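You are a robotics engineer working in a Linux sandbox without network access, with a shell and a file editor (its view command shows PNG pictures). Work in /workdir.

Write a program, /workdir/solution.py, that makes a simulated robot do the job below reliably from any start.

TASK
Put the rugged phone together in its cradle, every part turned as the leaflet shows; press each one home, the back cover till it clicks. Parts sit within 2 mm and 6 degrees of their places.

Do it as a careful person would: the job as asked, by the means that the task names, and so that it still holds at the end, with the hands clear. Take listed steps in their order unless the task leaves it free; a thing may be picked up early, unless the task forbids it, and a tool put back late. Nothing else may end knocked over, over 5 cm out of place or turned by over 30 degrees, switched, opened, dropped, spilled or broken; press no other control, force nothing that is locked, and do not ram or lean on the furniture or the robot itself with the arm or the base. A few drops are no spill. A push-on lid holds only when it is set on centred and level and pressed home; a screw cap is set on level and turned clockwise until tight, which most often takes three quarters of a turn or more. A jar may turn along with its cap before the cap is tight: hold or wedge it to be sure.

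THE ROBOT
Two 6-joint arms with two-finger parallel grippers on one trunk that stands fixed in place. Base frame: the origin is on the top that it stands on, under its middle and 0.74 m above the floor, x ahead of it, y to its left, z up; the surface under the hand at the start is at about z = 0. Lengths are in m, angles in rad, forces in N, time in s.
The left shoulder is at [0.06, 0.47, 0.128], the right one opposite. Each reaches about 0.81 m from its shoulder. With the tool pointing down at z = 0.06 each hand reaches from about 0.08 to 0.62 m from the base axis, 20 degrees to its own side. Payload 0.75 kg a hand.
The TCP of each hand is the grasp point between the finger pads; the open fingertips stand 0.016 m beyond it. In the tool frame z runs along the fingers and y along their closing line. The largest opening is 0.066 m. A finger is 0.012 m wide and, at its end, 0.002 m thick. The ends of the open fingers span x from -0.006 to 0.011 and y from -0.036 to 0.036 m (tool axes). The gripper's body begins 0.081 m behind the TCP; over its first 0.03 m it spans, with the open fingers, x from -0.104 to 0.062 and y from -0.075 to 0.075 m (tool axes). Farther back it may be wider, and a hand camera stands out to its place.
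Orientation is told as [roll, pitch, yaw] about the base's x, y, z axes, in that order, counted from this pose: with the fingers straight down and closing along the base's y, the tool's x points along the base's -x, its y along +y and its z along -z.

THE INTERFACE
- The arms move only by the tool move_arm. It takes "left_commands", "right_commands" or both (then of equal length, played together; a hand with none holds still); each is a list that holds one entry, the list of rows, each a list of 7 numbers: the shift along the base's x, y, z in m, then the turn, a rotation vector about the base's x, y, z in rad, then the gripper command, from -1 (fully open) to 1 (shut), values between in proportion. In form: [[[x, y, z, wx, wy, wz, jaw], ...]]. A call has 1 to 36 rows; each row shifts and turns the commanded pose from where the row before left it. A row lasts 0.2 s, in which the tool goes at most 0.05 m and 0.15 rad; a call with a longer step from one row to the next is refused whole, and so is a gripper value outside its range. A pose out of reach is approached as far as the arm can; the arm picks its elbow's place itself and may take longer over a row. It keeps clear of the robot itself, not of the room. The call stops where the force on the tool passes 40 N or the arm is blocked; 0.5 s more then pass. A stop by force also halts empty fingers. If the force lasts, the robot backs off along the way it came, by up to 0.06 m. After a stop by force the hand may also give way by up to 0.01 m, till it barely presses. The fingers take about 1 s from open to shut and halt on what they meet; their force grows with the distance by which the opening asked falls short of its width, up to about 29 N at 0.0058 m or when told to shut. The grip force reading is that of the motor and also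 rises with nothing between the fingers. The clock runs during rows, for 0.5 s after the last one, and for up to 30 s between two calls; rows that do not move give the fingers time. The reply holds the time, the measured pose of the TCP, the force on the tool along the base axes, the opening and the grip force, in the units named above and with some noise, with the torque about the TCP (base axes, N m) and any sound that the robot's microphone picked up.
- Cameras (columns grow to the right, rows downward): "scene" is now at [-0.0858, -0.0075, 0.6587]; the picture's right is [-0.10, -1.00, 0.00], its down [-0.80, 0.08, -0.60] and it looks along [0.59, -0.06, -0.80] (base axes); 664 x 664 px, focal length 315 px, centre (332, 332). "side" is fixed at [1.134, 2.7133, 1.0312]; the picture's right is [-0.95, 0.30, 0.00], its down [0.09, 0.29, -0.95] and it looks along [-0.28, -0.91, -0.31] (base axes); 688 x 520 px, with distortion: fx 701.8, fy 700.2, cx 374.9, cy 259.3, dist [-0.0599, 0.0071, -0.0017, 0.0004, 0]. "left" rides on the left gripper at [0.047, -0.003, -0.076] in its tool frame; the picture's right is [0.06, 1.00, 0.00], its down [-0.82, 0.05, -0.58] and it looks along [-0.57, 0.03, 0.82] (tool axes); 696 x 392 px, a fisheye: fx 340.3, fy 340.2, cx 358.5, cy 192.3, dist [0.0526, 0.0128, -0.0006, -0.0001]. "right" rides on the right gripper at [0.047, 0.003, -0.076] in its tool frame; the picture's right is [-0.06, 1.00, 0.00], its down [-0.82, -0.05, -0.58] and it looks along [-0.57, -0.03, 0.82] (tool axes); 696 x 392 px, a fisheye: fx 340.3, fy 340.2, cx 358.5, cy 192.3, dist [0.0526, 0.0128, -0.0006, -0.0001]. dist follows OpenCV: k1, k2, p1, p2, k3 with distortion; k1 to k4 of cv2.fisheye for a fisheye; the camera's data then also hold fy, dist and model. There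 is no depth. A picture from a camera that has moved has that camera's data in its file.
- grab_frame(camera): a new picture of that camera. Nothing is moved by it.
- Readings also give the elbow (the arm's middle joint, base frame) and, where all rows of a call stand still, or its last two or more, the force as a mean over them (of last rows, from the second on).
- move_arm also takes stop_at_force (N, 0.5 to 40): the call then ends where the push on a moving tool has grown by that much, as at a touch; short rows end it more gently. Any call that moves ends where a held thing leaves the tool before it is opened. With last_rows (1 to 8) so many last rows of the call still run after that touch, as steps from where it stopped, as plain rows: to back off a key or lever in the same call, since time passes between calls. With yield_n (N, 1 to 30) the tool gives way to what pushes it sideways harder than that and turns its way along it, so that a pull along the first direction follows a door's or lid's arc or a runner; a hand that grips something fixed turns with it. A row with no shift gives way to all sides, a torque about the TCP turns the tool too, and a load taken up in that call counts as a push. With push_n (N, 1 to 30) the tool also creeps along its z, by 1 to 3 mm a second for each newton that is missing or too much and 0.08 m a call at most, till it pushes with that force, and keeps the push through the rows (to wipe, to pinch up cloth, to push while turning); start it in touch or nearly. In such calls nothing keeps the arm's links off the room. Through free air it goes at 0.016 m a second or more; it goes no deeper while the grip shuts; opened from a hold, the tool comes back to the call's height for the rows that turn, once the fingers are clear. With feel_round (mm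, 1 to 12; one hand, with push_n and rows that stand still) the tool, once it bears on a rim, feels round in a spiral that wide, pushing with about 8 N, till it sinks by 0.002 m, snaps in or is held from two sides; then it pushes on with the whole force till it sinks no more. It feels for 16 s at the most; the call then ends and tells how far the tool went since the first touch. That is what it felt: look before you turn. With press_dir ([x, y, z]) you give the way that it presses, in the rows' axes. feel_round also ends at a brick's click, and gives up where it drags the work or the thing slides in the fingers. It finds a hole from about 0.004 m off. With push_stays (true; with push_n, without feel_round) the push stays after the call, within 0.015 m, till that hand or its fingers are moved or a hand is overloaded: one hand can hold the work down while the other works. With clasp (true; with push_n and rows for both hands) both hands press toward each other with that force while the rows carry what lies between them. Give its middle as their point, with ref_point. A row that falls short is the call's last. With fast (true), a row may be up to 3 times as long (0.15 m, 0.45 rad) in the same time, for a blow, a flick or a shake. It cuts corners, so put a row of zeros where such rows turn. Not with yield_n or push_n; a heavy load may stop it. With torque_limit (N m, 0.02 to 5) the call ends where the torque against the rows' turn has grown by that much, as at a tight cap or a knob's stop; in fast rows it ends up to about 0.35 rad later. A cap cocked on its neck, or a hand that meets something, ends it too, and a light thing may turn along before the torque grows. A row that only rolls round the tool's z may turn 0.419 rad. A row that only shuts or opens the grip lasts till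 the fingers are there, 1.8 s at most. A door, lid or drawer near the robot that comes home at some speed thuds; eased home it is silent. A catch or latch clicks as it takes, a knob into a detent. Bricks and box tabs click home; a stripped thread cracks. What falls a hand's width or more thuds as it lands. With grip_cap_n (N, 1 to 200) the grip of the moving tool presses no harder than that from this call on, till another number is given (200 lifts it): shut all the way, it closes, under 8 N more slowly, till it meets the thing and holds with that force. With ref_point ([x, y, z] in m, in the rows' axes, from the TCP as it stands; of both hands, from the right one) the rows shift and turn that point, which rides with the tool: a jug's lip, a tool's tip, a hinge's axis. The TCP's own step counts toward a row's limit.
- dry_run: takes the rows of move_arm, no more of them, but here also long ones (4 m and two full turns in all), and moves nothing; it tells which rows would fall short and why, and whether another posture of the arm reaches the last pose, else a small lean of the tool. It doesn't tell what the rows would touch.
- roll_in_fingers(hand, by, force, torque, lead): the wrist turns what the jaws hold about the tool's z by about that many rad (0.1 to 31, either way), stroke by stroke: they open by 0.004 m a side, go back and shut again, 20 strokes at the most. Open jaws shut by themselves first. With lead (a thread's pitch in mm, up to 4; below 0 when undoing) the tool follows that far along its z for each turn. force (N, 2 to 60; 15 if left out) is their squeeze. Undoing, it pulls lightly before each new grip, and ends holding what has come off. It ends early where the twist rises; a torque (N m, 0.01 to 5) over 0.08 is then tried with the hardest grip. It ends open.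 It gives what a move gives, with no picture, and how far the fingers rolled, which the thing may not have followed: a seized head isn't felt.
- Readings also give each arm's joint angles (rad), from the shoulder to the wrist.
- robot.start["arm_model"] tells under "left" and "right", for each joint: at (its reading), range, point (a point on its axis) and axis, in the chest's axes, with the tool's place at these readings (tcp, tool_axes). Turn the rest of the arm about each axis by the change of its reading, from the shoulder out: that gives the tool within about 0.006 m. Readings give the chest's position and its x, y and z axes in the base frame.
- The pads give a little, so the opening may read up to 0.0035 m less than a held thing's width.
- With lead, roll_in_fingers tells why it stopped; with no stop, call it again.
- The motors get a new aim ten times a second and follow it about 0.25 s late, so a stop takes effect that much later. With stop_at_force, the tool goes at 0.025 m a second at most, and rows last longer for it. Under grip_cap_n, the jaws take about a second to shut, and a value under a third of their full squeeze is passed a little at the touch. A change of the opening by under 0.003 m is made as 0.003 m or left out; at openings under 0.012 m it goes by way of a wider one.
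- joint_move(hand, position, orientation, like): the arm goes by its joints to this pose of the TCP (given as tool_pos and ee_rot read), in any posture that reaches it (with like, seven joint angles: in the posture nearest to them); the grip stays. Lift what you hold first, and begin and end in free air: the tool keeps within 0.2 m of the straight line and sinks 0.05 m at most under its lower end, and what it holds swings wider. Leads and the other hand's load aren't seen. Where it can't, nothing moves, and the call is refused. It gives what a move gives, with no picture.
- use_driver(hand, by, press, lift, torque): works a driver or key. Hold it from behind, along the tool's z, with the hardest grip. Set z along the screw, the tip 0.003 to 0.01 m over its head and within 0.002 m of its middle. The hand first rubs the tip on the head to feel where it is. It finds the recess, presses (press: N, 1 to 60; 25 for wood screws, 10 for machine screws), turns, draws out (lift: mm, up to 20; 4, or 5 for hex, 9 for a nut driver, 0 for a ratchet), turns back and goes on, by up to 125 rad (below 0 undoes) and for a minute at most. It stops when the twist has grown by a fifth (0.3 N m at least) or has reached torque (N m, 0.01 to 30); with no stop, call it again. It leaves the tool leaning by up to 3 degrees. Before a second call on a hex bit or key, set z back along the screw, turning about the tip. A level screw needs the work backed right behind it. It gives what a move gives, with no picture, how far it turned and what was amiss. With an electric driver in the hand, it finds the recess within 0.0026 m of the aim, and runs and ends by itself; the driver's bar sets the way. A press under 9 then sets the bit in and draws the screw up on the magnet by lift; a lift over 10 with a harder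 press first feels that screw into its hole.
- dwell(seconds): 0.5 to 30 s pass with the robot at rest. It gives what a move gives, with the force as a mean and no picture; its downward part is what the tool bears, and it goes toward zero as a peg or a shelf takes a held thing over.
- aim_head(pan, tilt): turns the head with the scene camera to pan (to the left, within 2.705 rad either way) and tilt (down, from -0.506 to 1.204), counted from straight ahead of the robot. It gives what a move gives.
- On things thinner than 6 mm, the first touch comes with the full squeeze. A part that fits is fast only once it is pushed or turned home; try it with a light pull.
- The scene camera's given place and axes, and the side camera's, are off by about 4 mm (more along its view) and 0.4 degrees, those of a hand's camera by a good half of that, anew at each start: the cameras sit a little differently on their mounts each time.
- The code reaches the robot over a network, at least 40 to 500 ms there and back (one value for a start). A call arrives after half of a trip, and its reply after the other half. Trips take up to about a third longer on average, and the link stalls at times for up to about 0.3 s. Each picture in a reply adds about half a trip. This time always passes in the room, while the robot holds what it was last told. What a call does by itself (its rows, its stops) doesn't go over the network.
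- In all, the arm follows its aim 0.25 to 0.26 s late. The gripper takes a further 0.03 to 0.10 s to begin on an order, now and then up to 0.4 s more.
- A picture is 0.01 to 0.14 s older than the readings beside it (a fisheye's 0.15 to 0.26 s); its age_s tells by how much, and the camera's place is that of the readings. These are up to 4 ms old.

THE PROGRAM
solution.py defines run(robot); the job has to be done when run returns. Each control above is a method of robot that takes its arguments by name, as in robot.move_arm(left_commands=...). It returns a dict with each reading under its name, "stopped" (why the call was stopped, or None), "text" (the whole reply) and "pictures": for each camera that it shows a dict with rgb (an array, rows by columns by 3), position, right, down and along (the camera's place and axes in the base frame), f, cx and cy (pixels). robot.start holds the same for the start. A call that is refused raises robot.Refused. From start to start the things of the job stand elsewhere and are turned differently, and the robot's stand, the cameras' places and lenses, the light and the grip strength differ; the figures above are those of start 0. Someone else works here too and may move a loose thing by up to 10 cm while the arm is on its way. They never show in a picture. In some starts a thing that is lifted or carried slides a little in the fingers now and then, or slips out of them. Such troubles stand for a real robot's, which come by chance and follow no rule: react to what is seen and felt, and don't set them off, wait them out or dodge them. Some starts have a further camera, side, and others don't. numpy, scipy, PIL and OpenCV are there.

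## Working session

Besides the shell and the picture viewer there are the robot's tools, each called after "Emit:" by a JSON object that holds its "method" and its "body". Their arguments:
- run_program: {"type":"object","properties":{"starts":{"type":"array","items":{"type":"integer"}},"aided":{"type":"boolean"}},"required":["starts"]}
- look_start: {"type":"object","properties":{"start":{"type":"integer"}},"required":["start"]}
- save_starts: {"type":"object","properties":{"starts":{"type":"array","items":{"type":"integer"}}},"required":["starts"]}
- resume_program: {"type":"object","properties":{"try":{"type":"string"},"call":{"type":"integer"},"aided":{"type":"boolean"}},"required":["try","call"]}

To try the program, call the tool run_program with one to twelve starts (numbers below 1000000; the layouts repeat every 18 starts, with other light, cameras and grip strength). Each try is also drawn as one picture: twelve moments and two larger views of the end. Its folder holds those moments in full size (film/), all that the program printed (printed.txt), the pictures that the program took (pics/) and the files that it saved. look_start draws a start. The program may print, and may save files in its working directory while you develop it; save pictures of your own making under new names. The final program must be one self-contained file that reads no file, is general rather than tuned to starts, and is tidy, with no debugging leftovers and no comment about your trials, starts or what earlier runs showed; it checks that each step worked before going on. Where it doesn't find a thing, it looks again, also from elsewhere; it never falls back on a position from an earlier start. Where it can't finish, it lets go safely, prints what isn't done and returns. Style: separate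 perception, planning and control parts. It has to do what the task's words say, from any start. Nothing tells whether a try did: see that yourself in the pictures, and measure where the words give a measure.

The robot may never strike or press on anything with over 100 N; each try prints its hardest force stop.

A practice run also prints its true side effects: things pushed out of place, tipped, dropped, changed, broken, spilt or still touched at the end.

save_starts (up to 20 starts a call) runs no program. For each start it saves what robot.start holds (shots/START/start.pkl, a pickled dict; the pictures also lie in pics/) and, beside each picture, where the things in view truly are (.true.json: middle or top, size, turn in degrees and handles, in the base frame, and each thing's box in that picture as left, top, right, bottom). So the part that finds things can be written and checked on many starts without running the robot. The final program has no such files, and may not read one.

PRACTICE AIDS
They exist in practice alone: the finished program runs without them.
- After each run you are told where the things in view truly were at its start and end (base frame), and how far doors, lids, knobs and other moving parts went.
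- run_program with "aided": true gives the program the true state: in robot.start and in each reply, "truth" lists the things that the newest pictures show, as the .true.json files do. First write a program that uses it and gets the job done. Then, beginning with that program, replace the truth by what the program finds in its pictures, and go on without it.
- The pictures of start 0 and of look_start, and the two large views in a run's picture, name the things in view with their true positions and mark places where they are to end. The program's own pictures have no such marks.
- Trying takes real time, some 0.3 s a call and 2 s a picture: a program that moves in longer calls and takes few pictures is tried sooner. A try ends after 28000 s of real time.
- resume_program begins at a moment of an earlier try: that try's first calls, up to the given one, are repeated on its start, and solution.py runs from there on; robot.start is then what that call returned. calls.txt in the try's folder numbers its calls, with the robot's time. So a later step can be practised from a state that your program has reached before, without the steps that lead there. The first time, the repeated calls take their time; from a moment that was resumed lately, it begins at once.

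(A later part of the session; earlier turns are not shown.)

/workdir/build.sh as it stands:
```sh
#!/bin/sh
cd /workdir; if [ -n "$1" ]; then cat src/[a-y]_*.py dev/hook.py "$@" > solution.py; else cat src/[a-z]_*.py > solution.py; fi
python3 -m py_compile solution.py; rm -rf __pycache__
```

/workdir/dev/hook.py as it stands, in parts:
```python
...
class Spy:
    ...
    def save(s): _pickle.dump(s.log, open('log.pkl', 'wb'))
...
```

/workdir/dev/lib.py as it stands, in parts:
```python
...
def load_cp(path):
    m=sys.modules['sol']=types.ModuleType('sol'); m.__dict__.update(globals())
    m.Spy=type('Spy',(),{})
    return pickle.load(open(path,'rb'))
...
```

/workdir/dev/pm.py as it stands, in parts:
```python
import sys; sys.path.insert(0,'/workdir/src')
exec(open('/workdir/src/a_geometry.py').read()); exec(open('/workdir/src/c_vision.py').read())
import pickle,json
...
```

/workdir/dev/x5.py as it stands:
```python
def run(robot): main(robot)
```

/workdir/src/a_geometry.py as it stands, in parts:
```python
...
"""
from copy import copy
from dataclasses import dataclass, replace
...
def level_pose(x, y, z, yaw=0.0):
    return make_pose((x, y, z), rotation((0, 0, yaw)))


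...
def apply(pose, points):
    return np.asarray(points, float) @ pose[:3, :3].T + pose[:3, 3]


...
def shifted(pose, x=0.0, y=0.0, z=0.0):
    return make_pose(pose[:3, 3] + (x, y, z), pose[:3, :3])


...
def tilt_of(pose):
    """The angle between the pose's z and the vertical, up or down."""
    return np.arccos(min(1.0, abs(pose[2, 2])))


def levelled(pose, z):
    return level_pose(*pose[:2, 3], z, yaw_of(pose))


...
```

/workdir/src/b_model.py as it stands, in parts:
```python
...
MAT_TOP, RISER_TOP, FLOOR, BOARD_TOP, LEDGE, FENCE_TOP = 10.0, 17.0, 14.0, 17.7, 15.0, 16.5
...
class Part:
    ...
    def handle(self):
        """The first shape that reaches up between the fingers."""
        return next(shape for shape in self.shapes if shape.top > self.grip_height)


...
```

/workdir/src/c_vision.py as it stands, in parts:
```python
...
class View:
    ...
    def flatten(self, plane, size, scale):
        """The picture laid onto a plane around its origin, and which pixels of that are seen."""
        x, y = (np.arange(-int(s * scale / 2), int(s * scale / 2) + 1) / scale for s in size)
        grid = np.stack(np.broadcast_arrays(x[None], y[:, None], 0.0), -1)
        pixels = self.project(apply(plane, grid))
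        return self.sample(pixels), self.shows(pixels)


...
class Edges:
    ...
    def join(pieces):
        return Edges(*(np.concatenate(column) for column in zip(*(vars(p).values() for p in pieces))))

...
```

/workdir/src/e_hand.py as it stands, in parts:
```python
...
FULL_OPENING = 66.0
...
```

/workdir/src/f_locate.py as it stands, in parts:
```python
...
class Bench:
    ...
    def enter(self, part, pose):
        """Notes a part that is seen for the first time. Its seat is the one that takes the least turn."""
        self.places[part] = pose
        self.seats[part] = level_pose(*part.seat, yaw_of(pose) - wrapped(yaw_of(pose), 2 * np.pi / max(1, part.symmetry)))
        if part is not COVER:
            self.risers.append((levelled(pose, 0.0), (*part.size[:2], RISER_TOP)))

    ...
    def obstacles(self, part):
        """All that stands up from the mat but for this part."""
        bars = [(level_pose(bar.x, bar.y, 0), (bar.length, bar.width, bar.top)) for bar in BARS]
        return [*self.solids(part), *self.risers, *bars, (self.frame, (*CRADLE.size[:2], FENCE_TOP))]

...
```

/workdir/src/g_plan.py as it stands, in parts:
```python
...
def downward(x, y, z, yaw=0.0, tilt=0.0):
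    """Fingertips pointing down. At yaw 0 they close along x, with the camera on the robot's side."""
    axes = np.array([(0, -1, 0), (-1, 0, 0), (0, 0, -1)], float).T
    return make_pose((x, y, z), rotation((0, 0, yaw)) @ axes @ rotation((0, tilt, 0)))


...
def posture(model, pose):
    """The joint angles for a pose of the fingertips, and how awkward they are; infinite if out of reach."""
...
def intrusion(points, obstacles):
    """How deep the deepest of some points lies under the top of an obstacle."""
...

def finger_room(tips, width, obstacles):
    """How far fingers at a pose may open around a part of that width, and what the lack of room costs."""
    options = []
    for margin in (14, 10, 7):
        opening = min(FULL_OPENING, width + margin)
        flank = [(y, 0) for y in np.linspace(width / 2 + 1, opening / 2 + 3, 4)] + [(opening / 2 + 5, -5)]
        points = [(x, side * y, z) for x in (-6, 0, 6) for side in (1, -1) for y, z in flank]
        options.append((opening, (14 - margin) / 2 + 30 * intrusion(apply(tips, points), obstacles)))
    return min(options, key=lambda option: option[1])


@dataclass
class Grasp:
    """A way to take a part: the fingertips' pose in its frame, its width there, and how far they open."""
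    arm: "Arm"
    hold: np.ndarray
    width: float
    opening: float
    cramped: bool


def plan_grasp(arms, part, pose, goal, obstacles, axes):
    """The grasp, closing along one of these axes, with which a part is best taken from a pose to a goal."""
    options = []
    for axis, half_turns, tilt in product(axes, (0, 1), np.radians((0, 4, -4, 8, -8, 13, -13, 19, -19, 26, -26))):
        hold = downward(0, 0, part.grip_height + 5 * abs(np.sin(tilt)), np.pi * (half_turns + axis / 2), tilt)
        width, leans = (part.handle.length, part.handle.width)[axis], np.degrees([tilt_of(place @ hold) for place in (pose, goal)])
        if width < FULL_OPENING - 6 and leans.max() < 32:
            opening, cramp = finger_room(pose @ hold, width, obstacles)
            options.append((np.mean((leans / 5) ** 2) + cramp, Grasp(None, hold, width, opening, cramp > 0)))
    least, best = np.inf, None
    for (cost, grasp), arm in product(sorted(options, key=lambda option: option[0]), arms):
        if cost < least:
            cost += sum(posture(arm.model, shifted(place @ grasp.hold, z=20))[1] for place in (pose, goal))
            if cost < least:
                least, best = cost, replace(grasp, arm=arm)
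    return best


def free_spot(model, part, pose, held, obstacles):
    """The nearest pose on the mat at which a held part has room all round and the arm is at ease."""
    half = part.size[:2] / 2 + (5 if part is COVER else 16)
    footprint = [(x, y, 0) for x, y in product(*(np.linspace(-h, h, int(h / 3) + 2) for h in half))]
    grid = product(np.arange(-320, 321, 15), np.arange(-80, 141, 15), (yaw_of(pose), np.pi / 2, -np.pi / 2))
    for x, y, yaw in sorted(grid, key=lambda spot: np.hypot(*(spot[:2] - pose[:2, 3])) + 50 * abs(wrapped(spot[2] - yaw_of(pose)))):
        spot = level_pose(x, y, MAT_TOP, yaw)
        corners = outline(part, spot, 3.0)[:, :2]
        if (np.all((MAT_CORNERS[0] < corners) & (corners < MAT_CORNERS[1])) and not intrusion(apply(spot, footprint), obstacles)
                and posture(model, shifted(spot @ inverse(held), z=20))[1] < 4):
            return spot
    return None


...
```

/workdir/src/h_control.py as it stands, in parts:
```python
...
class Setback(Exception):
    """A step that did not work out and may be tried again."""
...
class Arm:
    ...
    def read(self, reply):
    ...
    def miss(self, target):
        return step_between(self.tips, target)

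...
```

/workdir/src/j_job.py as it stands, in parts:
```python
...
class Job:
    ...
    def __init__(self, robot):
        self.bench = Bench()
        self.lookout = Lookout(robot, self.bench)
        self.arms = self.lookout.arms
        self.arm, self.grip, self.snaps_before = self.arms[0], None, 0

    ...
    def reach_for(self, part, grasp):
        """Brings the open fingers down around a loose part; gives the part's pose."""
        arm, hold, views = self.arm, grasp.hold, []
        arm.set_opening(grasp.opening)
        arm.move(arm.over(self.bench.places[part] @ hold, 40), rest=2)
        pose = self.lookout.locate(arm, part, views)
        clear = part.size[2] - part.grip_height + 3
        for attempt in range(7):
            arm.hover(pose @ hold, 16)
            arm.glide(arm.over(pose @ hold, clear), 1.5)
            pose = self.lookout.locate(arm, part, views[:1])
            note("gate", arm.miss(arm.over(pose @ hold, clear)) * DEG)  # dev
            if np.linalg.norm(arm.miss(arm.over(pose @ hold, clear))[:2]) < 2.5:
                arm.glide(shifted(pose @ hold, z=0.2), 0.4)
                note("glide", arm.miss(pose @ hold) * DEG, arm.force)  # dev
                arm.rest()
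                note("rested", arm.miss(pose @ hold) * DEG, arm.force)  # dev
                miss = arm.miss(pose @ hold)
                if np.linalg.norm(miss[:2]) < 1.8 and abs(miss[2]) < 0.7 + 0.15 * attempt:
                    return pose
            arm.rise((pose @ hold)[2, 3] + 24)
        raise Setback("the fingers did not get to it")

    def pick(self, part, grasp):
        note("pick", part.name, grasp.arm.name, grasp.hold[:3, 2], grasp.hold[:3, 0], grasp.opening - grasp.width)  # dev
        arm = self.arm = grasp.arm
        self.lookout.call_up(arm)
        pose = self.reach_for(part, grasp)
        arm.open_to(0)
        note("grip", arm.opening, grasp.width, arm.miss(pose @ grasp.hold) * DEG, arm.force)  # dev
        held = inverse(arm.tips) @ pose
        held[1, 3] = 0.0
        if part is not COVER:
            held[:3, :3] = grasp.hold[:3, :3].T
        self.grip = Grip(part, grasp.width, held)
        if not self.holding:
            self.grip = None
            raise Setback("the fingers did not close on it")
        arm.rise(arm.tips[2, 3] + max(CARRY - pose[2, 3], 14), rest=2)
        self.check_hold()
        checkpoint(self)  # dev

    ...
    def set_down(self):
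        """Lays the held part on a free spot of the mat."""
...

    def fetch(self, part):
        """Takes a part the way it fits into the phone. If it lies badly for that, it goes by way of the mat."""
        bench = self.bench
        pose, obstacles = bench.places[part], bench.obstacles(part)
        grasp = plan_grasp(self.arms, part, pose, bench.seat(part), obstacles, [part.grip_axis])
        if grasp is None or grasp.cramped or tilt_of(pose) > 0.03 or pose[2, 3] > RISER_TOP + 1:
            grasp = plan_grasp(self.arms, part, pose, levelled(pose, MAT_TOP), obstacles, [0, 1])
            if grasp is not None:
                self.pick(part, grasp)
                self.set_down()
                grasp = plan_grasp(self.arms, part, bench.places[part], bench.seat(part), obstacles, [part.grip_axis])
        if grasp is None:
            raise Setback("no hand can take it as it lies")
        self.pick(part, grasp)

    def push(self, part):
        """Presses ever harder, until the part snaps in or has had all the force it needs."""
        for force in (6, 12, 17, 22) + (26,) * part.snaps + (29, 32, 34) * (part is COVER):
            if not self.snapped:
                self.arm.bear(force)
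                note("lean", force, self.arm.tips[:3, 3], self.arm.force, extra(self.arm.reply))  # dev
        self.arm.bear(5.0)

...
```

```bash
cd /workdir && for s in 13 14; do echo == $s; grep -E "DROPPED|SEEK|stray|set down|pick|SETBACK" runs/022_start$s/notes.txt | cut -c1-200 | head -60; done; awk '/DROPPED storage/{f=1} f' runs/022_start13/notes.txt | grep -E "located|gate|glide|rested" | head -24 | cut -c1-170
```

```text
== 13
56 pick main board left [ 0.  0. -1.] [ 0. -1.  0.] 14
76 DROPPED main board 0.31 (array([[   0.99,   -0.14,    0.  , -129.  ],
77 SETBACK main board test drop
86 stray 0.82 0.85 [-129.83   82.33   10.53] 1.37
86 stray 0.74 0.85 [-129.83   82.33   10.55] 1.39
86 SEEK main board 3 0.84 [-129.83   82.33   10.53] 1.37 (array([ 0.83, -0.33, -0.53,  0.24]), 'tilt', 0)
93 stray 0.83 0.87 [-129.64   82.33   10.47] 0.92
93 SEEK main board 3 0.85 [-129.64   82.33   10.47] 0.92 (array([ 0.64, -0.33, -0.47,  0.32]), 'tilt', 0)
93 pick main board left [ 0.  0. -1.] [ 0. -1.  0.] 14
143 pick storage module left [ 0.  0. -1.] [0. 1. 0.] 14
162 DROPPED storage module 0.24 (array([[   0.47,   -0.88,    0.  , -183.  ],
163 SETBACK storage module test drop
172 stray 0.79 0.99 [-183.29  102.18   10.32] 0.77
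172 stray 0.26 0.6 [-135.72   26.68   25.31] 14.17
172 stray 0.6 0.98 [-183.28  102.14   10.39] 1.13
172 SEEK storage module 3 0.89 [-183.29  102.18   10.32] 0.77 (array([ 0.29, -0.18, -0.32,  0.3 ]), 'tilt', 0)
179 stray 0.8 1.0 [-183.35  102.13   10.31] 1.12
179 stray 0.59 0.97 [-183.25  102.09   10.37] 0.4
179 SEEK storage module 3 0.9 [-183.35  102.13   10.31] 1.12 (array([ 0.35, -0.13, -0.31,  0.11]), 'tilt', 0)
179 pick storage module left [ 0.   -0.44 -0.9 ] [ 0.   -0.9   0.44] 14
264 SETBACK storage module the fingers did not get to it
274 stray 0.78 1.0 [-183.4   102.29    9.9 ] 2.7
274 stray 0.44 0.32 [-189.43  100.37   26.09] 14.72
274 SEEK storage module 3 0.89 [-183.4   102.29    9.9 ] 2.7 (array([ 0.4 , -0.29,  0.1 ,  0.17]), 'tilt', 0)
274 pick storage module left [ 0.   -0.44 -0.9 ] [ 0.   -0.9   0.44] 14
358 SETBACK storage module the fingers did not get to it
368 stray 0.78 0.97 [-183.17  102.     10.86] 0.77
368 SEEK storage module 3 0.87 [-183.17  102.     10.86] 0.77 (array([ 0.17,  0.  , -0.86,  0.31]), 'tilt', 0)
368 pick storage module left [ 0.   -0.44 -0.9 ] [ 0.   -0.9   0.44] 10
457 SETBACK storage module the fingers did not get to it
467 stray 0.8 1.0 [-183.2   102.23   10.25] 1.04
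467 stray 0.59 0.98 [-183.1   102.18   10.3 ] 0.46
467 stray 0.59 0.98 [-183.1   102.18   10.3 ] 0.46
467 SEEK storage module 3 0.9 [-183.2   102.23   10.25] 1.04 (array([ 0.2 , -0.23, -0.25, -0.01]), 'tilt', 0)
467 pick storage module left [ 0.   -0.44 -0.9 ] [ 0.   -0.9   0.44] 14
553 SETBACK storage module the fingers did not get to it
563 stray 0.78 1.0 [-183.06  102.17    9.89] 0.63
563 stray 0.44 0.32 [-189.71  101.26   26.3 ] 14.64
563 SEEK storage module 3 0.89 [-183.06  102.17    9.89] 0.63 (array([ 0.06, -0.17,  0.11,  0.2 ]), 'tilt', 0)
563 pick storage module left [ 0.   -0.44 -0.9 ] [ 0.   -0.9   0.44] 10
653 SETBACK storage module the fingers did not get to it
== 14
56 pick main board left [ 0.  0. -1.] [ 0. -1.  0.] 14
88 DROPPED main board 0.17 (array([[   0.99,   -0.16,    0.  , -146.  ],
89 SETBACK main board test drop
98 stray 0.81 0.86 [-147.06  101.15   15.39] 20.92
98 SEEK main board 3 0.84 [-147.06  101.15   15.39] 20.92 (array([ 1.06, -0.15, -5.39,  0.11]), 'tilt', 21)
105 stray 0.82 0.81 [-147.12  101.15   15.49] 21.21
105 SEEK main board 3 0.82 [-147.12  101.15   15.49] 21.21 (array([ 1.12, -0.15, -5.49,  0.18]), 'tilt', 21)
105 pick main board left [ 0.14 -0.   -0.99] [-0.99  0.   -0.14] 10.0
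126 set down [-110.   85.   10.]
141 pick main board left [ 0.  0. -1.] [ 0. -1.  0.] 14
198 pick storage module left [ 0.  0. -1.] [ 0. -1.  0.] 14
217 DROPPED storage module 0.27 (array([[   0.28,   -0.96,    0.  , -175.  ],
218 SETBACK storage module test drop
228 stray 0.71 0.9 [-173.47   99.71   15.9 ] 41.98
228 SEEK storage module 3 0.81 [-173.47   99.71   15.9 ] 41.98 (array([-1.53, -0.71, -5.9 ,  6.45]), 'tilt', 42)
235 stray 0.74 0.93 [-173.48   99.54   16.29] 41.73
235 SEEK storage module 3 0.84 [-173.48   99.54   16.29] 41.73 (array([-1.52, -0.54, -6.29,  6.87]), 'tilt', 42)
235 pick storage module left [ 0.    0.33 -0.95] [0.   0.95 0.33] 14
253 set down [-215.  100.   10.]
268 pick storage module left [ 0.  0. -1.] [ 0. -1.  0.] 14
308 pick card reader left [ 0.    0.07 -1.  ] [ 0.   -1.   -0.07] 14
342 DROPPED card reader 0.82 (array([[  1.  ,   0.03,   0.  , -46.  ],
343 SETBACK card reader test drop
352 stray 0.75 0.92 [-46.43  14.33  18.47] 2.48
352 stray 0.25 0.8 [-71.22 -27.77   9.63] 4.49
352 SEEK card reader 3 0.83 [-46.43  14.33  18.47] 2.48 (array([ 0.43, -0.33, -0.47, -1.19]), 'tilt', 0)
359 stray 0.75 0.91 [-46.53  14.06  18.9 ] 1.87
359 SEEK card reader 3 0.83 [-46.53  14.06  18.9 ] 1.87 (array([ 0.53, -0.06, -0.9 , -0.58]), 'tilt', 0)
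359 pick card reader left [ 0.  0. -1.] [-1.  0.  0.] 14
403 set down [-80.  70.  10.]
418 pick card reader left [ 0.  0. -1.] [ 0. -1.  0.] 14
469 pick shield can left [ 0.  0. -1.] [0. 1. 0.] 14
503 DROPPED shield can 0.18 (array([[  0.99,   0.12,   0.  , -86.  ],
504 SETBACK shield can test drop
513 stray 0.9 1.0 [-85.96 122.17   9.77] 0.34
513 stray 0.9 1.0 [-85.96 122.17   9.78] 0.32
513 stray 0.56 0.69 [ -2.6  127.67  15.38] 3.57
513 stray 0.55 0.75 [-33.92  41.74  15.62] 3.88
513 SEEK shield can 3 0.95 [-85.96 122.17   9.78] 0.32 (array([  -0.04,   -0.17,    0.22, -179.63]), 'tilt', 0)
520 stray 0.9 1.0 [-85.8  122.    10.01] 0.85
520 stray 0.7 1.0 [-85.81 121.94  10.1 ] 1.61
520 SEEK shield can 3 0.95 [-85.8  122.    10.01] 0.85 (array([  -0.2 ,   -0.  ,   -0.01, -179.54]), 'tilt', 0)
520 pick shield can left [ 0.  0. -1.] [0. 1. 0.] 14
565 pick wide camera left [ 0.  0. -1.] [0. 1. 0.] 14.0
584 DROPPED wide camera 0.91 (array([[  1.  ,  -0.07,   0.  , -81.  ],
585 SETBACK wide camera test drop
594 stray 0.84 0.83 [-81.25   9.34  17.6 ] 10.54
594 stray 0.14 0.6 [-73.16 -11.94  10.25] 31.77
594 SEEK wide camera 3 0.83 [-81.25   9.34  17.6 ] 10.54 (array([ 0.25,  0.66, -1.6 ,  0.3 ]), 'tilt', 12)
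594 pick wide camera left [-0.   -0.07 -1.  ] [ 0.    1.   -0.07] 14.0
639 set down [-125.  -20.   10.]
653 pick wide camera left [ 0.  0. -1.] [0. 1. 0.] 14.0
692 pick main camera left [ 0.  0. -1.] [ 0. -1.  0.] 14
710 DROPPED main camera 0.78 (array([[  0.89,  -0.45,   0.  , -93.  ],
711 SETBACK main camera test drop
720 stray 0.46 0.56 [-69.78   5.61  15.22] 22.27
720 stray 0.3 0.48 [-45.87 -18.01  16.75] 2.46
720 SEEK main camera 3 0.51 [-69.78   5.61  15.22] 22.27 (array([-23.22,  33.39,  -5.22,  28.85]), 'tilt', 90)
727 stray 0.46 0.53 [-70.42   3.01  16.03] 20.99
727 stray 0.3 0.49 [-45.02 -18.22  19.1 ] 10.43
181 located 60.0 1.0 [-183.48  102.12   10.01] 61.5 (array([ 0.48, -0.12, -0.01,  0.5 ]), 'tilt', 0)
188 located 120.0 0.97 [-183.42  102.14   10.08] 61.74 (array([ 0.42, -0.14, -0.08,  0.26]), 'tilt', 0)
188 gate [ 0.88  0.07 -0.74 -0.07  0.07 -0.01]
190 glide [-0.17 -1.87 -2.58 -0.32  0.16 -0.06] [-1.58  1.23  6.3 ]
191 rested [-0.08 -1.77 -2.58 -0.32  0.16 -0.06] [-3.18  0.97  2.4 ]
199 located 120.0 0.97 [-183.38  102.16   10.17] 61.66 (array([ 0.38, -0.16, -0.17,  0.34]), 'tilt', 0)
199 gate [-0.2  -0.48 -0.98 -0.12 -0.1  -0.25]
202 glide [-0.4  -0.52 -2.53 -0.3   0.02 -0.29] [-0.57  1.61  5.8 ]
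203 rested [-0.44 -0.57 -2.57 -0.3   0.14 -0.32] [-1.38  0.93  3.  ]
211 located 120.0 1.0 [-183.44  102.11   10.3 ] 61.46 (array([ 0.44, -0.11, -0.3 ,  0.54]), 'tilt', 0)
211 gate [ 0.04 -0.01 -1.17 -0.05 -0.12  0.01]
214 glide [-0.59 -1.27 -2.59 -0.19  0.11  0.02] [-2.27  1.35  9.  ]
215 rested [-0.53 -1.31 -2.73 -0.14  0.21 -0.09] [-2.01 -0.26  3.7 ]
223 located 120.0 0.99 [-183.38  102.27   10.38] 61.48 (array([ 0.38, -0.27, -0.38,  0.52]), 'tilt', 0)
223 gate [ 0.17 -0.21 -0.94  0.27 -0.22 -0.17]
226 glide [-0.28 -0.89 -2.47  0.21  0.03 -0.3 ] [-1.6   0.13  7.5 ]
227 rested [-0.24 -0.97 -2.42  0.06 -0.02 -0.12] [-1.7  -0.07  5.1 ]
235 located 120.0 1.0 [-183.51  102.18   10.39] 62.13 (array([ 0.51, -0.18, -0.39, -0.13]), 'tilt', 0)
235 gate [-0.17 -0.09 -0.78  0.15 -0.02  0.93]
238 glide [-0.23 -1.07 -2.49  0.12  0.15  0.65] [-1.9   0.24  7.5 ]
239 rested [-0.23 -1.07 -2.49  0.12  0.15  0.65] [-1.34 -1.97  5.8 ]
246 located 120.0 0.96 [-183.51  102.18   10.44] 61.76 (array([ 0.51, -0.18, -0.44,  0.24]), 'tilt', 0)
246 gate [ 0.31  0.84 -0.63  0.27 -0.24 -0.6 ]
250 glide [-0.48 -0.73 -2.35  0.19 -0.1  -0.41] [-1.73 -1.37  6.3 ]
```

```bash
cd /workdir && cat > dev/seekview.py <<'E'
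exec(open('dev/lib.py').read())
rows=[]
for f in sys.argv[1:]:
    vs,name,point,size,pose,tr,others=load_cp(f); c=tr[0][:3,3] if tr else pose[:3,3]
    rows.append(np.hstack([v.flatten(level_pose(c[0],c[1],17),(110,90),3.6)[0][::-1] for v in vs]))
Image.fromarray(np.vstack(rows).astype(np.uint8)).save('/tmp/s.png')
E
ls runs/022_start13/seek* runs/022_start14/seek* | tr '\n' ' '; python3 dev/seekview.py runs/022_start13/seek0179.pkl runs/022_start14/seek0720.pkl runs/022_start14/seek0235.pkl
```

```text
runs/022_start13/seek0086.pkl runs/022_start13/seek0093.pkl runs/022_start13/seek0172.pkl runs/022_start13/seek0179.pkl runs/022_start13/seek0274.pkl runs/022_start13/seek0368.pkl runs/022_start13/seek0467.pkl runs/022_start13/seek0563.pkl runs/022_start14/seek0098.pkl runs/022_start14/seek0105.pkl runs/022_start14/seek0228.pkl runs/022_start14/seek0235.pkl runs/022_start14/seek0352.pkl runs/022_start14/seek0359.pkl runs/022_start14/seek0513.pkl runs/022_start14/seek0520.pkl runs/022_start14/seek0594.pkl runs/022_start14/seek0720.pkl runs/022_start14/seek0727.pkl runs/022_start14/seek0750.pkl runs/022_start14/seek0757.pkl runs/022_start14/seek0781.pkl runs/022_start14/seek0789.pkl runs/022_start14/seek0796.pkl runs/022_start14/seek0819.pkl runs/022_start14/seek0826.pkl runs/022_start14/seek0850.pkl runs/022_start14/seek0858.pkl runs/022_start14/seek0865.pkl runs/022_start14/seek0888.pkl runs/022_start14/seek0895.pkl runs/022_start14/seek0919.pkl runs/022_start14/seek0927.pkl runs/022_start14/seek0934.pkl runs/022_start14/seek0957.pkl runs/022_start14/seek0964.pkl runs/022_start14/seek0988.pkl runs/022_start14/seek0996.pkl runs/022_start14/seek1003.pkl runs/022_start14/seek1026.pkl runs/022_start14/seek1033.pkl runs/022_start14/seek1057.pkl 
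```

View /tmp/s.png

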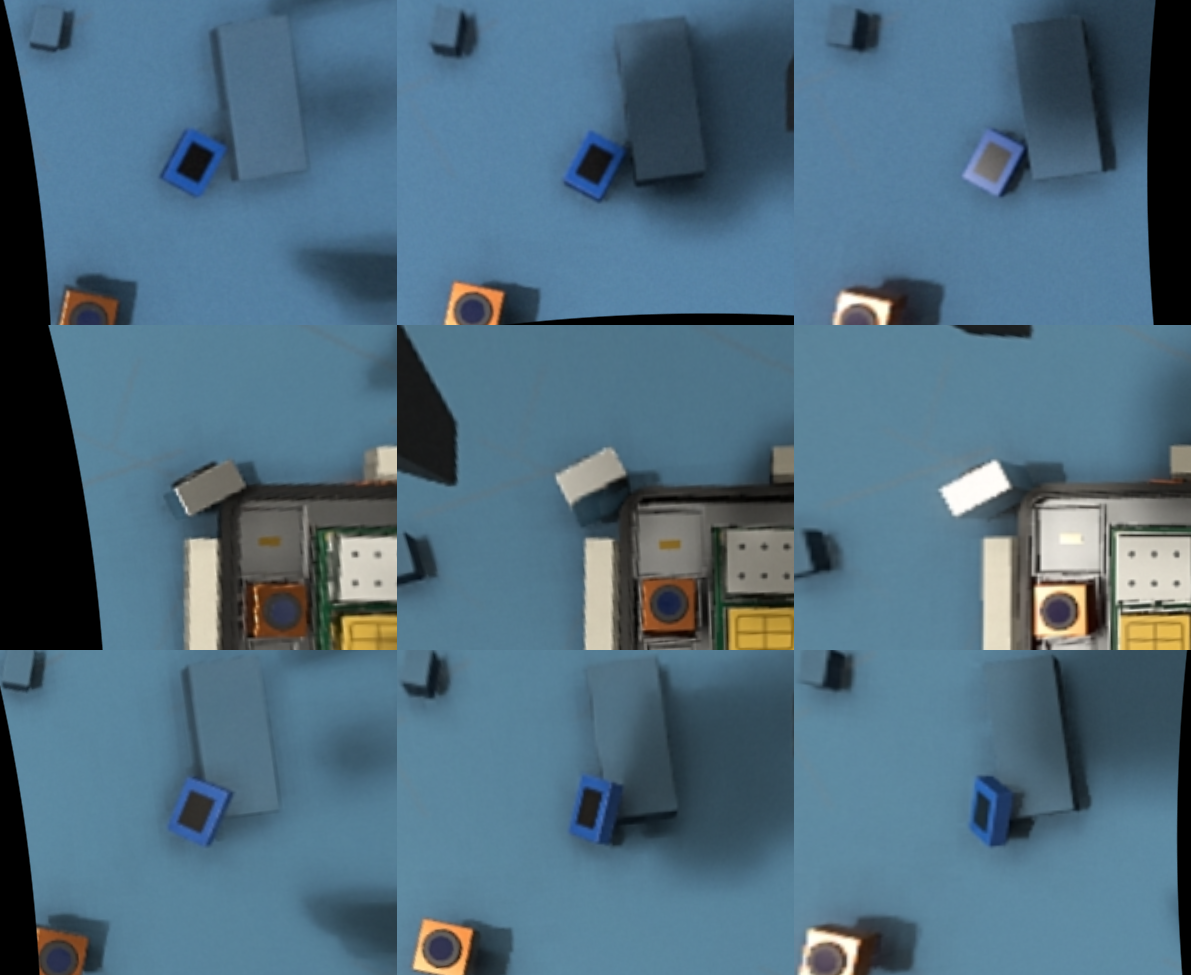

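```bash
cd /workdir && cat > dev/sub.py <<'E'
def sub(f,a,b):
    f='/workdir/'+f; s=open(f).read(); assert a in s,(f,a); open(f,'w').write(s.replace(a,b,1))
def between(f,a,b,new):
    f='/workdir/'+f; s=open(f).read(); i=s.index(a); j=s.index(b,i) if b else len(s); open(f,'w').write(s[:i]+new+s[j:])
E
python3 - <<'E'
exec(open('/workdir/dev/sub.py').read())
sub('src/f_locate.py',"(*part.size[:2], RISER_TOP)","(*0.8 * part.size[:2], RISER_TOP)")
between('src/g_plan.py','def finger_room','def free_spot','''def finger_room(tips, width, obstacles):
    """How far fingers at a pose may open around a part of that width, and what the lack of room costs."""
    options = []
    for margin in (14, 10, 7):
        opening = min(FULL_OPENING, width + margin)
        points = [(x * (6 + 0.2 * up), side * y, -up) for x in (-1, 0, 1) for side in (1, -1) for up in (0, 4, 8)
                  for y in np.linspace(width / 2 + 1, opening / 2 + 3 + 0.45 * up, 4)]
        options.append((opening, (14 - margin) / 2 + 30 * intrusion(apply(tips, points), obstacles)))
    return min(options, key=lambda option: option[1])


def fitting_way(part):
    """The way of holding that has room in the phone: the closing line's angle in degrees, and its offset."""
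    return 90 * part.grip_axis, 0


def all_ways(part):
    if part.handle.round:
        return [(angle, 0) for angle in (0, 45, 90, 135)]
    return [(angle, offset) for angle, side in ((0, part.handle.width), (90, part.handle.length))
            for offset in (0, 3, -3, 6, -6, 12, -12) if abs(offset) <= side / 2]


@dataclass
class Grasp:
    """hold is the fingertips' pose in the part's frame, width the part's between them."""
    way: tuple
    hold: np.ndarray
    width: float
    opening: float
    cramped: bool
    arm: "Arm" = None


def plan_grasp(arms, part, pose, goal, obstacles, ways):
    """The grasp with which a part is best taken from a pose to a goal; ways gives each way's extra cost."""
    options = []
    for way, turn, tilt in product(ways, (0, np.pi), np.radians((0, 4, -4, 8, -8, 13, -13, 19, -19, 26, -26))):
        height = part.grip_height + 5 * abs(np.sin(tilt))
        hold = level_pose(0, 0, 0, np.radians(way[0])) @ downward(0, way[1], height, turn, tilt)
        width = part.handle.width if way[0] else part.handle.length
        leans = np.degrees([tilt_of(place @ hold) for place in (pose, goal)])
        if width < FULL_OPENING - 6 and leans.max() < 32:
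            opening, cramp = finger_room(pose @ hold, width, obstacles)
            cost = ways[way] + abs(way[1]) + np.mean((leans / 5) ** 2) + cramp
            options.append((cost, Grasp(way, hold, width, opening, cramp > 0)))
    least, best = np.inf, None
    for (cost, grasp), arm in product(sorted(options, key=lambda option: option[0]), arms):
        if cost < least:
            cost += sum(posture(arm.model, shifted(place @ grasp.hold, z=20))[1] for place in (pose, goal))
            if cost < least:
                least, best = cost, replace(grasp, arm=arm)
    return best


''')
sub('src/a_geometry.py','from copy import copy','from collections import Counter\nfrom copy import copy')
between('src/j_job.py','    def fetch','    def push','''    def choose_grasp(self, part, goal, ways):
        costs = {way: 25 * self.failures[way] for way in ways}
        return plan_grasp(self.arms, part, self.bench.places[part], goal, self.bench.obstacles(part), costs)

    def fetch(self, part):
        """Takes a part the way it fits into the phone. If it lies badly for that, it goes by way of the mat."""
        pose, seat = self.bench.places[part], self.bench.seat(part)
        grasp = self.choose_grasp(part, seat, [fitting_way(part)])
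        if grasp is None or grasp.cramped or self.failures[grasp.way] > 1 or tilt_of(pose) > 0.03 or pose[2, 3] > RISER_TOP + 1:
            self.pick(part, self.choose_grasp(part, levelled(pose, MAT_TOP), all_ways(part)))
            self.set_down()
            grasp = self.choose_grasp(part, seat, [fitting_way(part)])
        self.pick(part, grasp)

''')
sub('src/j_job.py','''    def pick(self, part, grasp):
''','''    def pick(self, part, grasp):
        if grasp is None:
            raise Setback("no hand can take it as it lies")
''')
sub('src/j_job.py','''        pose = self.reach_for(part, grasp)
''','''        self.failures[grasp.way] += 1
        pose = self.reach_for(part, grasp)
''')
sub('src/j_job.py','''            raise Setback("the fingers did not close on it")
''','''            raise Setback("the fingers did not close on it")
        self.failures.clear()
''')
sub('src/j_job.py','''self.arm, self.grip, self.snaps_before = self.arms[0], None, 0''','''self.arm, self.grip, self.snaps_before, self.failures = self.arms[0], None, 0, Counter()''')
sub('src/j_job.py','''                    return pose
''','''                    return pose
                if attempt and miss[2] < -2.0:
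                    break
''')
sub('src/j_job.py','grasp.hold[:3, 0], grasp.opening','grasp.way, grasp.opening')
E
./build.sh dev/x5.py
```

```text
(no output)
```

Emit:
{"method": "run_program", "body": {"starts": [11,15,16,17,18,19,20,21], "aided": true}}

```text
start 11: the program ran to its end; ended at 1569 s after 863 calls; force stops 0; side effects: none; picture: runs/023_start11/film.png
truly, at the start (base frame, m): phone main board middle [0.43, 0.185, 0.02], turned -82.0 degrees; earpiece middle [0.295, 0.245, 0.021], turned -15.0 degrees; earphone socket middle [0.27, -0.14, 0.021], turned -76.0 degrees; loudspeaker middle [0.34, -0.13, 0.021], turned -20.0 degrees; coin motor middle [0.43, -0.075, 0.021], turned -90.0 degrees; rugged battery middle [0.44, -0.005, 0.021], turned -85.0 degrees; shield can middle [0.455, 0.115, 0.02], turned -100.0 degrees; card reader middle [0.43, 0.065, 0.02], turned -78.0 degrees; storage module middle [0.45, 0.245, 0.02], turned -10.0 degrees; main camera middle [0.33, 0.17, 0.022], turned -75.0 degrees; wide camera middle [0.37, 0.235, 0.022], turned -102.0 degrees; front camera middle [0.265, 0.18, 0.021], turned -70.0 degrees; charging board middle [0.435, -0.135, 0.021], turned -100.0 degrees; back cover middle [0.336, -0.219, 0.02], turned 10.0 degrees; phone frame middle [0.31, 0.02, 0.014], turned -90.0 degrees; phone work board middle [0.355, 0.02, 0.009], turned -90.0 degrees
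truly, at the end (base frame, m): phone main board middle [0.31, 0.065, 0.017], turned -90.0 degrees; earpiece middle [0.284, 0.092, 0.018], turned -90.0 degrees; loudspeaker middle [0.326, -0.035, 0.018], turned -90.0 degrees; card reader middle [0.308, 0.066, 0.021], turned -90.0 degrees; storage module middle [0.291, 0.066, 0.021], turned -91.0 degrees; main camera middle [0.335, 0.092, 0.019], turned -90.0 degrees; wide camera middle [0.316, 0.092, 0.019], turned -90.0 degrees; front camera middle [0.3, 0.092, 0.018], turned -90.0 degrees; charging board middle [0.32, -0.054, 0.018], turned -90.0 degrees; back cover middle [0.31, 0.02, 0.026], turned -90.0 degrees; yellow small plug middle [0.256, 0.401, 0.009], turned 90.0 degrees; blue flat plug middle [0.263, 0.439, 0.009], turned 90.0 degrees; yellow lead middle [0.397, 0.401, 0.007]; blue lead middle [0.407, 0.439, 0.007]; purple small plug middle [0.253, 0.477, 0.009], turned 90.0 degrees; purple lead middle [0.394, 0.477, 0.007]

start 15: the simulator could not run this start; take another

start 16: the program ran to its end; ended at 1595 s after 907 calls; force stops 0; side effects: none; picture: runs/023_start16/film.png
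truly, at the start (base frame, m): phone main board middle [0.43, 0.185, 0.02], turned -82.0 degrees; earpiece middle [0.295, 0.245, 0.021], turned -15.0 degrees; earphone socket middle [0.27, -0.14, 0.021], turned -76.0 degrees; loudspeaker middle [0.34, -0.13, 0.021], turned -20.0 degrees; coin motor middle [0.43, -0.075, 0.021], turned -90.0 degrees; rugged battery middle [0.44, -0.005, 0.021], turned -85.0 degrees; shield can middle [0.455, 0.115, 0.02], turned -100.0 degrees; storage module middle [0.45, 0.245, 0.02], turned -10.0 degrees; main camera middle [0.33, 0.17, 0.022], turned -75.0 degrees; wide camera middle [0.37, 0.235, 0.022], turned -102.0 degrees; front camera middle [0.265, 0.18, 0.021], turned -70.0 degrees; charging board middle [0.435, -0.135, 0.021], turned -100.0 degrees; back cover middle [0.37, -0.235, 0.02], turned 0.0 degrees; phone frame middle [0.31, 0.02, 0.014], turned -90.0 degrees; phone work board middle [0.355, 0.02, 0.009], turned -90.0 degrees; phone leaflet middle [0.625, -0.016, 0.133], turned -89.0 degrees
truly, at the end (base frame, m): phone main board middle [0.309, 0.064, 0.017], turned -90.0 degrees; earpiece middle [0.283, 0.091, 0.018], turned -90.0 degrees; loudspeaker middle [0.327, -0.035, 0.018], turned -90.0 degrees; card reader middle [0.307, 0.066, 0.021], turned -89.0 degrees; storage module middle [0.29, 0.066, 0.021], turned -90.0 degrees; main camera middle [0.334, 0.092, 0.019], turned -90.0 degrees; wide camera middle [0.315, 0.092, 0.019], turned -90.0 degrees; front camera middle [0.299, 0.092, 0.018], turned -89.0 degrees; charging board middle [0.321, -0.054, 0.018], turned -89.0 degrees; back cover middle [0.31, 0.02, 0.026], turned -89.0 degrees; yellow small plug middle [0.256, 0.401, 0.009], turned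 90.0 degrees; blue flat plug middle [0.264, 0.439, 0.009], turned 90.0 degrees; yellow lead middle [0.397, 0.401, 0.007]; blue lead middle [0.407, 0.439, 0.007]; purple small plug middle [0.253, 0.477, 0.009], turned 90.0 degrees; purple lead middle [0.394, 0.477, 0.007]

start 17: the program ran to its end; ended at 1496 s after 958 calls; force stops 0; side effects: none; picture: runs/023_start17/film.png
truly, at the start (base frame, m): phone main board middle [0.38, 0.185, 0.02], turned -82.0 degrees; earpiece middle [0.245, 0.245, 0.021], turned -15.0 degrees; earphone socket middle [0.22, -0.14, 0.021], turned -76.0 degrees; loudspeaker middle [0.29, -0.13, 0.021], turned -20.0 degrees; coin motor middle [0.38, -0.075, 0.021], turned -90.0 degrees; rugged battery middle [0.39, -0.005, 0.021], turned -85.0 degrees; shield can middle [0.405, 0.115, 0.02], turned -100.0 degrees; card reader middle [0.38, 0.065, 0.02], turned -78.0 degrees; storage module middle [0.4, 0.245, 0.02], turned -10.0 degrees; main camera middle [0.28, 0.17, 0.022], turned -75.0 degrees; wide camera middle [0.32, 0.235, 0.022], turned -102.0 degrees; front camera middle [0.215, 0.18, 0.021], turned -70.0 degrees; charging board middle [0.385, -0.135, 0.021], turned -100.0 degrees; back cover middle [0.235, -0.213, 0.02], turned -174.0 degrees; phone work board middle [0.305, 0.02, 0.009], turned -90.0 degrees; phone frame middle [0.26, 0.02, 0.014], turned -90.0 degrees
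truly, at the end (base frame, m): phone main board middle [0.26, 0.064, 0.017], turned -90.0 degrees; earpiece middle [0.234, 0.091, 0.018], turned -90.0 degrees; loudspeaker middle [0.276, -0.035, 0.018], turned -90.0 degrees; rugged battery middle [0.26, 0.012, 0.018], turned -90.0 degrees; card reader middle [0.258, 0.066, 0.021], turned -90.0 degrees; storage module middle [0.241, 0.066, 0.021], turned -89.0 degrees; main camera middle [0.285, 0.092, 0.019], turned -91.0 degrees; wide camera middle [0.266, 0.092, 0.019], turned -90.0 degrees; front camera middle [0.25, 0.092, 0.018], turned -90.0 degrees; charging board middle [0.27, -0.054, 0.018], turned -90.0 degrees; back cover middle [0.26, 0.02, 0.026], turned -90.0 degrees; yellow small plug middle [0.206, 0.401, 0.009], turned 90.0 degrees; blue flat plug middle [0.214, 0.439, 0.009], turned 90.0 degrees; yellow lead middle [0.347, 0.401, 0.007]; blue lead middle [0.357, 0.439, 0.007]; purple small plug middle [0.203, 0.477, 0.009], turned 90.0 degrees
Setback with the back cover: it is not where it was.

start 18: the program ran to its end; ended at 1612 s after 980 calls; force stops 0; side effects: none; picture: runs/023_start18/film.png
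truly, at the start (base frame, m): phone main board middle [0.43, 0.185, 0.02], turned -82.0 degrees; earpiece middle [0.295, 0.245, 0.021], turned -15.0 degrees; earphone socket middle [0.27, -0.14, 0.021], turned -76.0 degrees; loudspeaker middle [0.34, -0.13, 0.021], turned -20.0 degrees; coin motor middle [0.43, -0.075, 0.021], turned -90.0 degrees; rugged battery middle [0.44, -0.005, 0.021], turned -85.0 degrees; shield can middle [0.455, 0.115, 0.02], turned -100.0 degrees; card reader middle [0.43, 0.065, 0.02], turned -78.0 degrees; storage module middle [0.45, 0.245, 0.02], turned -10.0 degrees; main camera middle [0.33, 0.17, 0.022], turned -75.0 degrees; wide camera middle [0.37, 0.235, 0.022], turned -102.0 degrees; front camera middle [0.265, 0.18, 0.021], turned -70.0 degrees; charging board middle [0.435, -0.135, 0.021], turned -100.0 degrees; back cover middle [0.332, -0.258, 0.02], turned -179.0 degrees; phone frame middle [0.31, 0.02, 0.014], turned -90.0 degrees; phone work board middle [0.355, 0.02, 0.009], turned -90.0 degrees
truly, at the end (base frame, m): phone main board middle [0.309, 0.065, 0.017], turned -90.0 degrees; earpiece middle [0.283, 0.092, 0.018], turned -90.0 degrees; loudspeaker middle [0.325, -0.035, 0.018], turned -90.0 degrees; rugged battery middle [0.309, 0.012, 0.018], turned -90.0 degrees; card reader middle [0.307, 0.066, 0.021], turned -90.0 degrees; storage module middle [0.29, 0.066, 0.021], turned -90.0 degrees; main camera middle [0.335, 0.092, 0.019], turned -89.0 degrees; wide camera middle [0.316, 0.092, 0.019], turned -90.0 degrees; front camera middle [0.3, 0.092, 0.018], turned -90.0 degrees; charging board middle [0.32, -0.054, 0.018], turned -90.0 degrees; back cover middle [0.31, 0.02, 0.026], turned -90.0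 degrees; yellow small plug middle [0.256, 0.401, 0.009], turned 90.0 degrees; blue flat plug middle [0.264, 0.439, 0.009], turned 90.0 degrees; yellow lead middle [0.397, 0.401, 0.007]; blue lead middle [0.407, 0.439, 0.007]; purple small plug middle [0.253, 0.477, 0.009], turned 90.0 degrees
Setback with the wide camera: the left arm was stopped: stopped in row 6 (left hand): the held thing left the tool; the commanded pose is now the measured one.

start 19: the program ran to its end; ended at 1358 s after 847 calls; force stops 0; side effects: none; picture: runs/023_start19/film.png
truly, at the start (base frame, m): phone main board middle [0.38, 0.185, 0.02], turned -82.0 degrees; earpiece middle [0.245, 0.245, 0.021], turned -15.0 degrees; earphone socket middle [0.22, -0.14, 0.021], turned -76.0 degrees; loudspeaker middle [0.29, -0.13, 0.021], turned -20.0 degrees; coin motor middle [0.38, -0.075, 0.021], turned -90.0 degrees; rugged battery middle [0.39, -0.005, 0.021], turned -85.0 degrees; shield can middle [0.405, 0.115, 0.02], turned -100.0 degrees; card reader middle [0.38, 0.065, 0.02], turned -78.0 degrees; storage module middle [0.4, 0.245, 0.02], turned -10.0 degrees; main camera middle [0.28, 0.17, 0.022], turned -75.0 degrees; wide camera middle [0.32, 0.235, 0.022], turned -102.0 degrees; front camera middle [0.215, 0.18, 0.021], turned -70.0 degrees; charging board middle [0.385, -0.135, 0.021], turned -100.0 degrees; back cover middle [0.205, -0.264, 0.02], turned -130.0 degrees; phone work board middle [0.305, 0.02, 0.009], turned -90.0 degrees; phone frame middle [0.26, 0.02, 0.014], turned -90.0 degrees
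truly, at the end (base frame, m): phone main board middle [0.26, 0.066, 0.017], turned -90.0 degrees; earpiece middle [0.233, 0.092, 0.018], turned -90.0 degrees; loudspeaker middle [0.276, -0.034, 0.018], turned -90.0 degrees; rugged battery middle [0.26, 0.013, 0.018], turned -90.0 degrees; card reader middle [0.258, 0.067, 0.021], turned -90.0 degrees; storage module middle [0.241, 0.067, 0.021], turned -90.0 degrees; main camera middle [0.285, 0.092, 0.019], turned -91.0 degrees; wide camera middle [0.266, 0.092, 0.019], turned -90.0 degrees; front camera middle [0.25, 0.092, 0.018], turned -90.0 degrees; charging board middle [0.27, -0.053, 0.018], turned -89.0 degrees; back cover middle [0.26, 0.02, 0.026], turned -90.0 degrees; yellow small plug middle [0.206, 0.401, 0.009], turned 90.0 degrees; blue flat plug middle [0.214, 0.439, 0.009], turned 90.0 degrees; yellow lead middle [0.347, 0.401, 0.007]; blue lead middle [0.357, 0.439, 0.007]; purple small plug middle [0.203, 0.477, 0.009], turned 90.0 degrees

start 20: the simulator could not run this start; take another

start 21: the simulator could not run this start; take another
```

```bash
cd /workdir; ls runs | tail -9; ls runs/023_start15 runs/023_start20 2>&1 | head -20; cat > dev/summ.py <<'E'
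import sys,re,glob,numpy as np,collections
np.set_printoptions(suppress=True,linewidth=200,precision=2)
num=lambda l:[float(x) for x in re.findall(r'-?\d+\.?\d*(?:e-?\d+)?',l)]
S=collections.defaultdict(list)
for f in sorted(glob.glob('/workdir/runs/%s*/notes.txt'%sys.argv[1])):
    part=None; run=f.split('/')[-2]
    for l in open(f):
        w=l.split()
        if len(w)<2: continue
        if w[1]=='pick': part=w[2]+w[3][:3]*(w[3] not in('left','right'))
        if w[1] in('SETBACK','SEEK','EXC','set'): print(run,l.strip()[:170])
        if w[1]=='slid':
            v=num(l); S[part,'hold'].append(v[1])
            if v[2]>v[1]+0.1: print(run,part,l.strip())
        if w[1]=='HOME': v=num(l); S[part,'felt'].append(v[1]); S[part,'vis'].append(v[2]); S[part,'tilt'].append(v[3])
        if w[1]=='SEATED': v=num(l); S[part,'seated'].append(v[2]); S[part,'off'].append(np.hypot(v[3],v[4]))
        if w[1]=='likeness': v=num(l); S[part,'like'].append(v[1]); len(v)>3 and S[part,'flip'].append(v[2]-v[3])
        if w[1]=='located': S[part,'loc'].append(num(l)[2])
        if w[1] in('cradle','first'): S['-',w[1]].append(num(l)[-1])
        if w[1] in('gate','DEPTH','FELT','pick'): S[part,'n'+w[1]].append(1)
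if len(sys.argv)>2:
  for p in dict.fromkeys(k[0] for k in S):
    print(p,'|',' '.join('%s %s'%(k[1],len(v) if k[1][0]=='n' else '%.2f..%.2f'%(min(v),max(v))) for k,v in S.items() if k[0]==p))
E
python3 dev/summ.py 023 1
```

```text
022_start14
023_start11
023_start15
023_start16
023_start17
023_start18
023_start19
023_start20
023_start21
runs/023_start15:
cp132.pkl
cp150.pkl
cp182.pkl
cp215.pkl
cp233.pkl
cp277.pkl
cp298.pkl
cp328.pkl
cp356.pkl
cp373.pkl
cp393.pkl
cp412.pkl
cp447.pkl
cp464.pkl
cp485.pkl
cp504.pkl
cp541.pkl
cp56.pkl
cp585.pkl
023_start15 storagemod 154 slid 0.86 0.97 [-0.5   0.04 -0.31  0.03 -2.64 -0.17]
023_start16 cardrea 190 slid 0.81 0.93 [ 0.06 -0.09  0.02 -0.02  1.41  0.04]
023_start16 shieldcan 239 slid 0.67 0.79 [-0.93  0.   -0.44  0.03 -3.44 -0.13]
023_start17 storagemod 143 slid 0.5 0.9 [-1.74 -0.11 -0.13 -0.   -3.36 -0.05]
023_start17 storagemod 148 slid 0.59 0.92 [-1.45  0.   -0.42  0.   -2.32 -0.03]
023_start17 battery 834 slid 0.67 0.79 [-0.47 -0.04 -0.83 -0.12  0.36  0.19]
023_start17 875 SETBACK back cover it is not where it was
023_start17 884 SEEK back cover 3 0.9 [300.88  40.83  10.16] 0.17 (array([ 0.12,  0.17, -0.16,  0.05]), 'tilt', 0)
023_start17 891 SEEK back cover 3 0.92 [301.08  40.89   9.49] 0.39 (array([-0.08,  0.11,  0.51,  0.07]), 'tilt', 0)
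023_start18 307 SETBACK wide camera the left arm was stopped: stopped in row 6 (left hand): the held thing left the tool; the commanded pose is now the measured one
023_start18 316 SEEK wide camera 3 0.85 [-71.81   1.78  16.06] 13.74 (array([-0.19,  1.22, -2.06,  0.99]), 'tilt', 14)
023_start18 347 set down [-125.  -20.   10.]
023_start19 battery 742 slid 0.67 0.84 [ 0.2  -0.   -0.63 -0.06  0.21 -0.67]
023_start20 254 SETBACK shield can it does not show clearly
023_start20 263 SEEK shield can 3 0.91 [-95.4  145.2   16.26] 0.49 (array([  0.4 ,  -0.2 ,   0.74, 179.98]), 'tilt', 0)
023_start20 shieldcan 283 slid 0.74 0.86 [-0.   -0.   -0.19 -0.04  0.12  0.21]
023_start21 172 SETBACK card reader the fingers did not get to it
023_start21 183 SEEK card reader 3 0.91 [-45.04 120.14  17.19] 2.38 (array([ 0.04, -0.14, -0.19,  0.  ]), 'tilt', 0)
023_start21 cardrea 232 slid 0.65 0.83 [ 3.31  0.11  0.   -0.02  1.38  0.13]
- | cradle 0.76..0.80 first 0.91..1.00
mainboa | npick 8 like 0.83..0.86 flip 0.16..0.19 loc 0.75..0.87 ngate 9 hold 0.69..0.80 nDEPTH 8 seated 0.77..0.92 off 0.20..0.69 felt 0.11..0.43 vis -0.06..0.60 tilt 0.47..1.45
storagemod | npick 8 like 0.54..0.85 loc 0.79..1.00 ngate 8 hold 0.50..0.98 nDEPTH 8
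cardrea | npick 9 like 0.82..0.86 loc 0.72..1.00 ngate 21 hold 0.65..1.00 nDEPTH 9 nFELT 1 seated 0.97..0.97 off 0.41..0.41
shieldcan | npick 9 like 0.89..0.93 loc 0.47..1.00 ngate 12 hold 0.67..1.00 nDEPTH 8
widecam | npick 10 like 0.87..0.93 loc 0.84..1.00 ngate 14 hold 0.85..1.00 nDEPTH 8
maincam | npick 8 like 0.91..0.93 loc 0.82..0.98 ngate 7 hold 0.57..0.94 nDEPTH 7
earpiece | npick 7 like 0.87..0.89 loc 0.78..1.00 ngate 8 hold 0.87..1.00 nDEPTH 7 seated 0.93..1.00 off 0.16..0.59 felt -0.43..-0.04 vis -0.56..0.44 tilt 0.03..1.66
frontcam | npick 7 like 0.92..0.94 loc 0.89..1.00 ngate 8 hold 0.80..1.00 nDEPTH 6
earphonesoc | npick 6 like 0.92..0.93 loc 0.90..1.00 ngate 6 hold 0.83..1.00 nDEPTH 6 seated 0.95..0.99 off 0.17..0.37 felt -0.89..0.26 vis -0.25..0.36 tilt 0.32..1.31
chargingboa | npick 6 like 0.78..0.80 flip 0.06..0.08 loc 0.58..0.91 ngate 11 hold 0.58..0.95 nDEPTH 10 nFELT 5 seated 0.49..0.79 off 0.10..0.86
coinmot | npick 5 like 0.83..0.90 loc 0.86..1.00 ngate 9 hold 0.72..1.00 nDEPTH 5 seated 0.88..0.99 off 0.21..0.79 felt -1.07..-0.23 vis -0.25..0.04 tilt 0.02..0.91 nFELT 1
loudspeaker | npick 5 like 0.83..0.86 loc 0.75..0.96 ngate 6 hold 0.82..0.98 nDEPTH 5 seated 0.72..0.95 off 0.03..0.86 felt -0.75..0.04 vis 0.24..0.70 tilt 0.46..1.44
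battery | npick 5 like 0.72..0.77 flip 0.02..0.07 loc 0.71..0.88 ngate 13 hold 0.62..0.91 nDEPTH 5 seated 0.83..0.94 off 0.05..0.85 felt -0.53..-0.12 vis 0.20..0.97 tilt 0.05..1.29
backcov | npick 6 like 0.23..0.86 flip 0.02..0.08 loc 0.74..1.00 ngate 6 hold 0.79..0.96 nDEPTH 5
```

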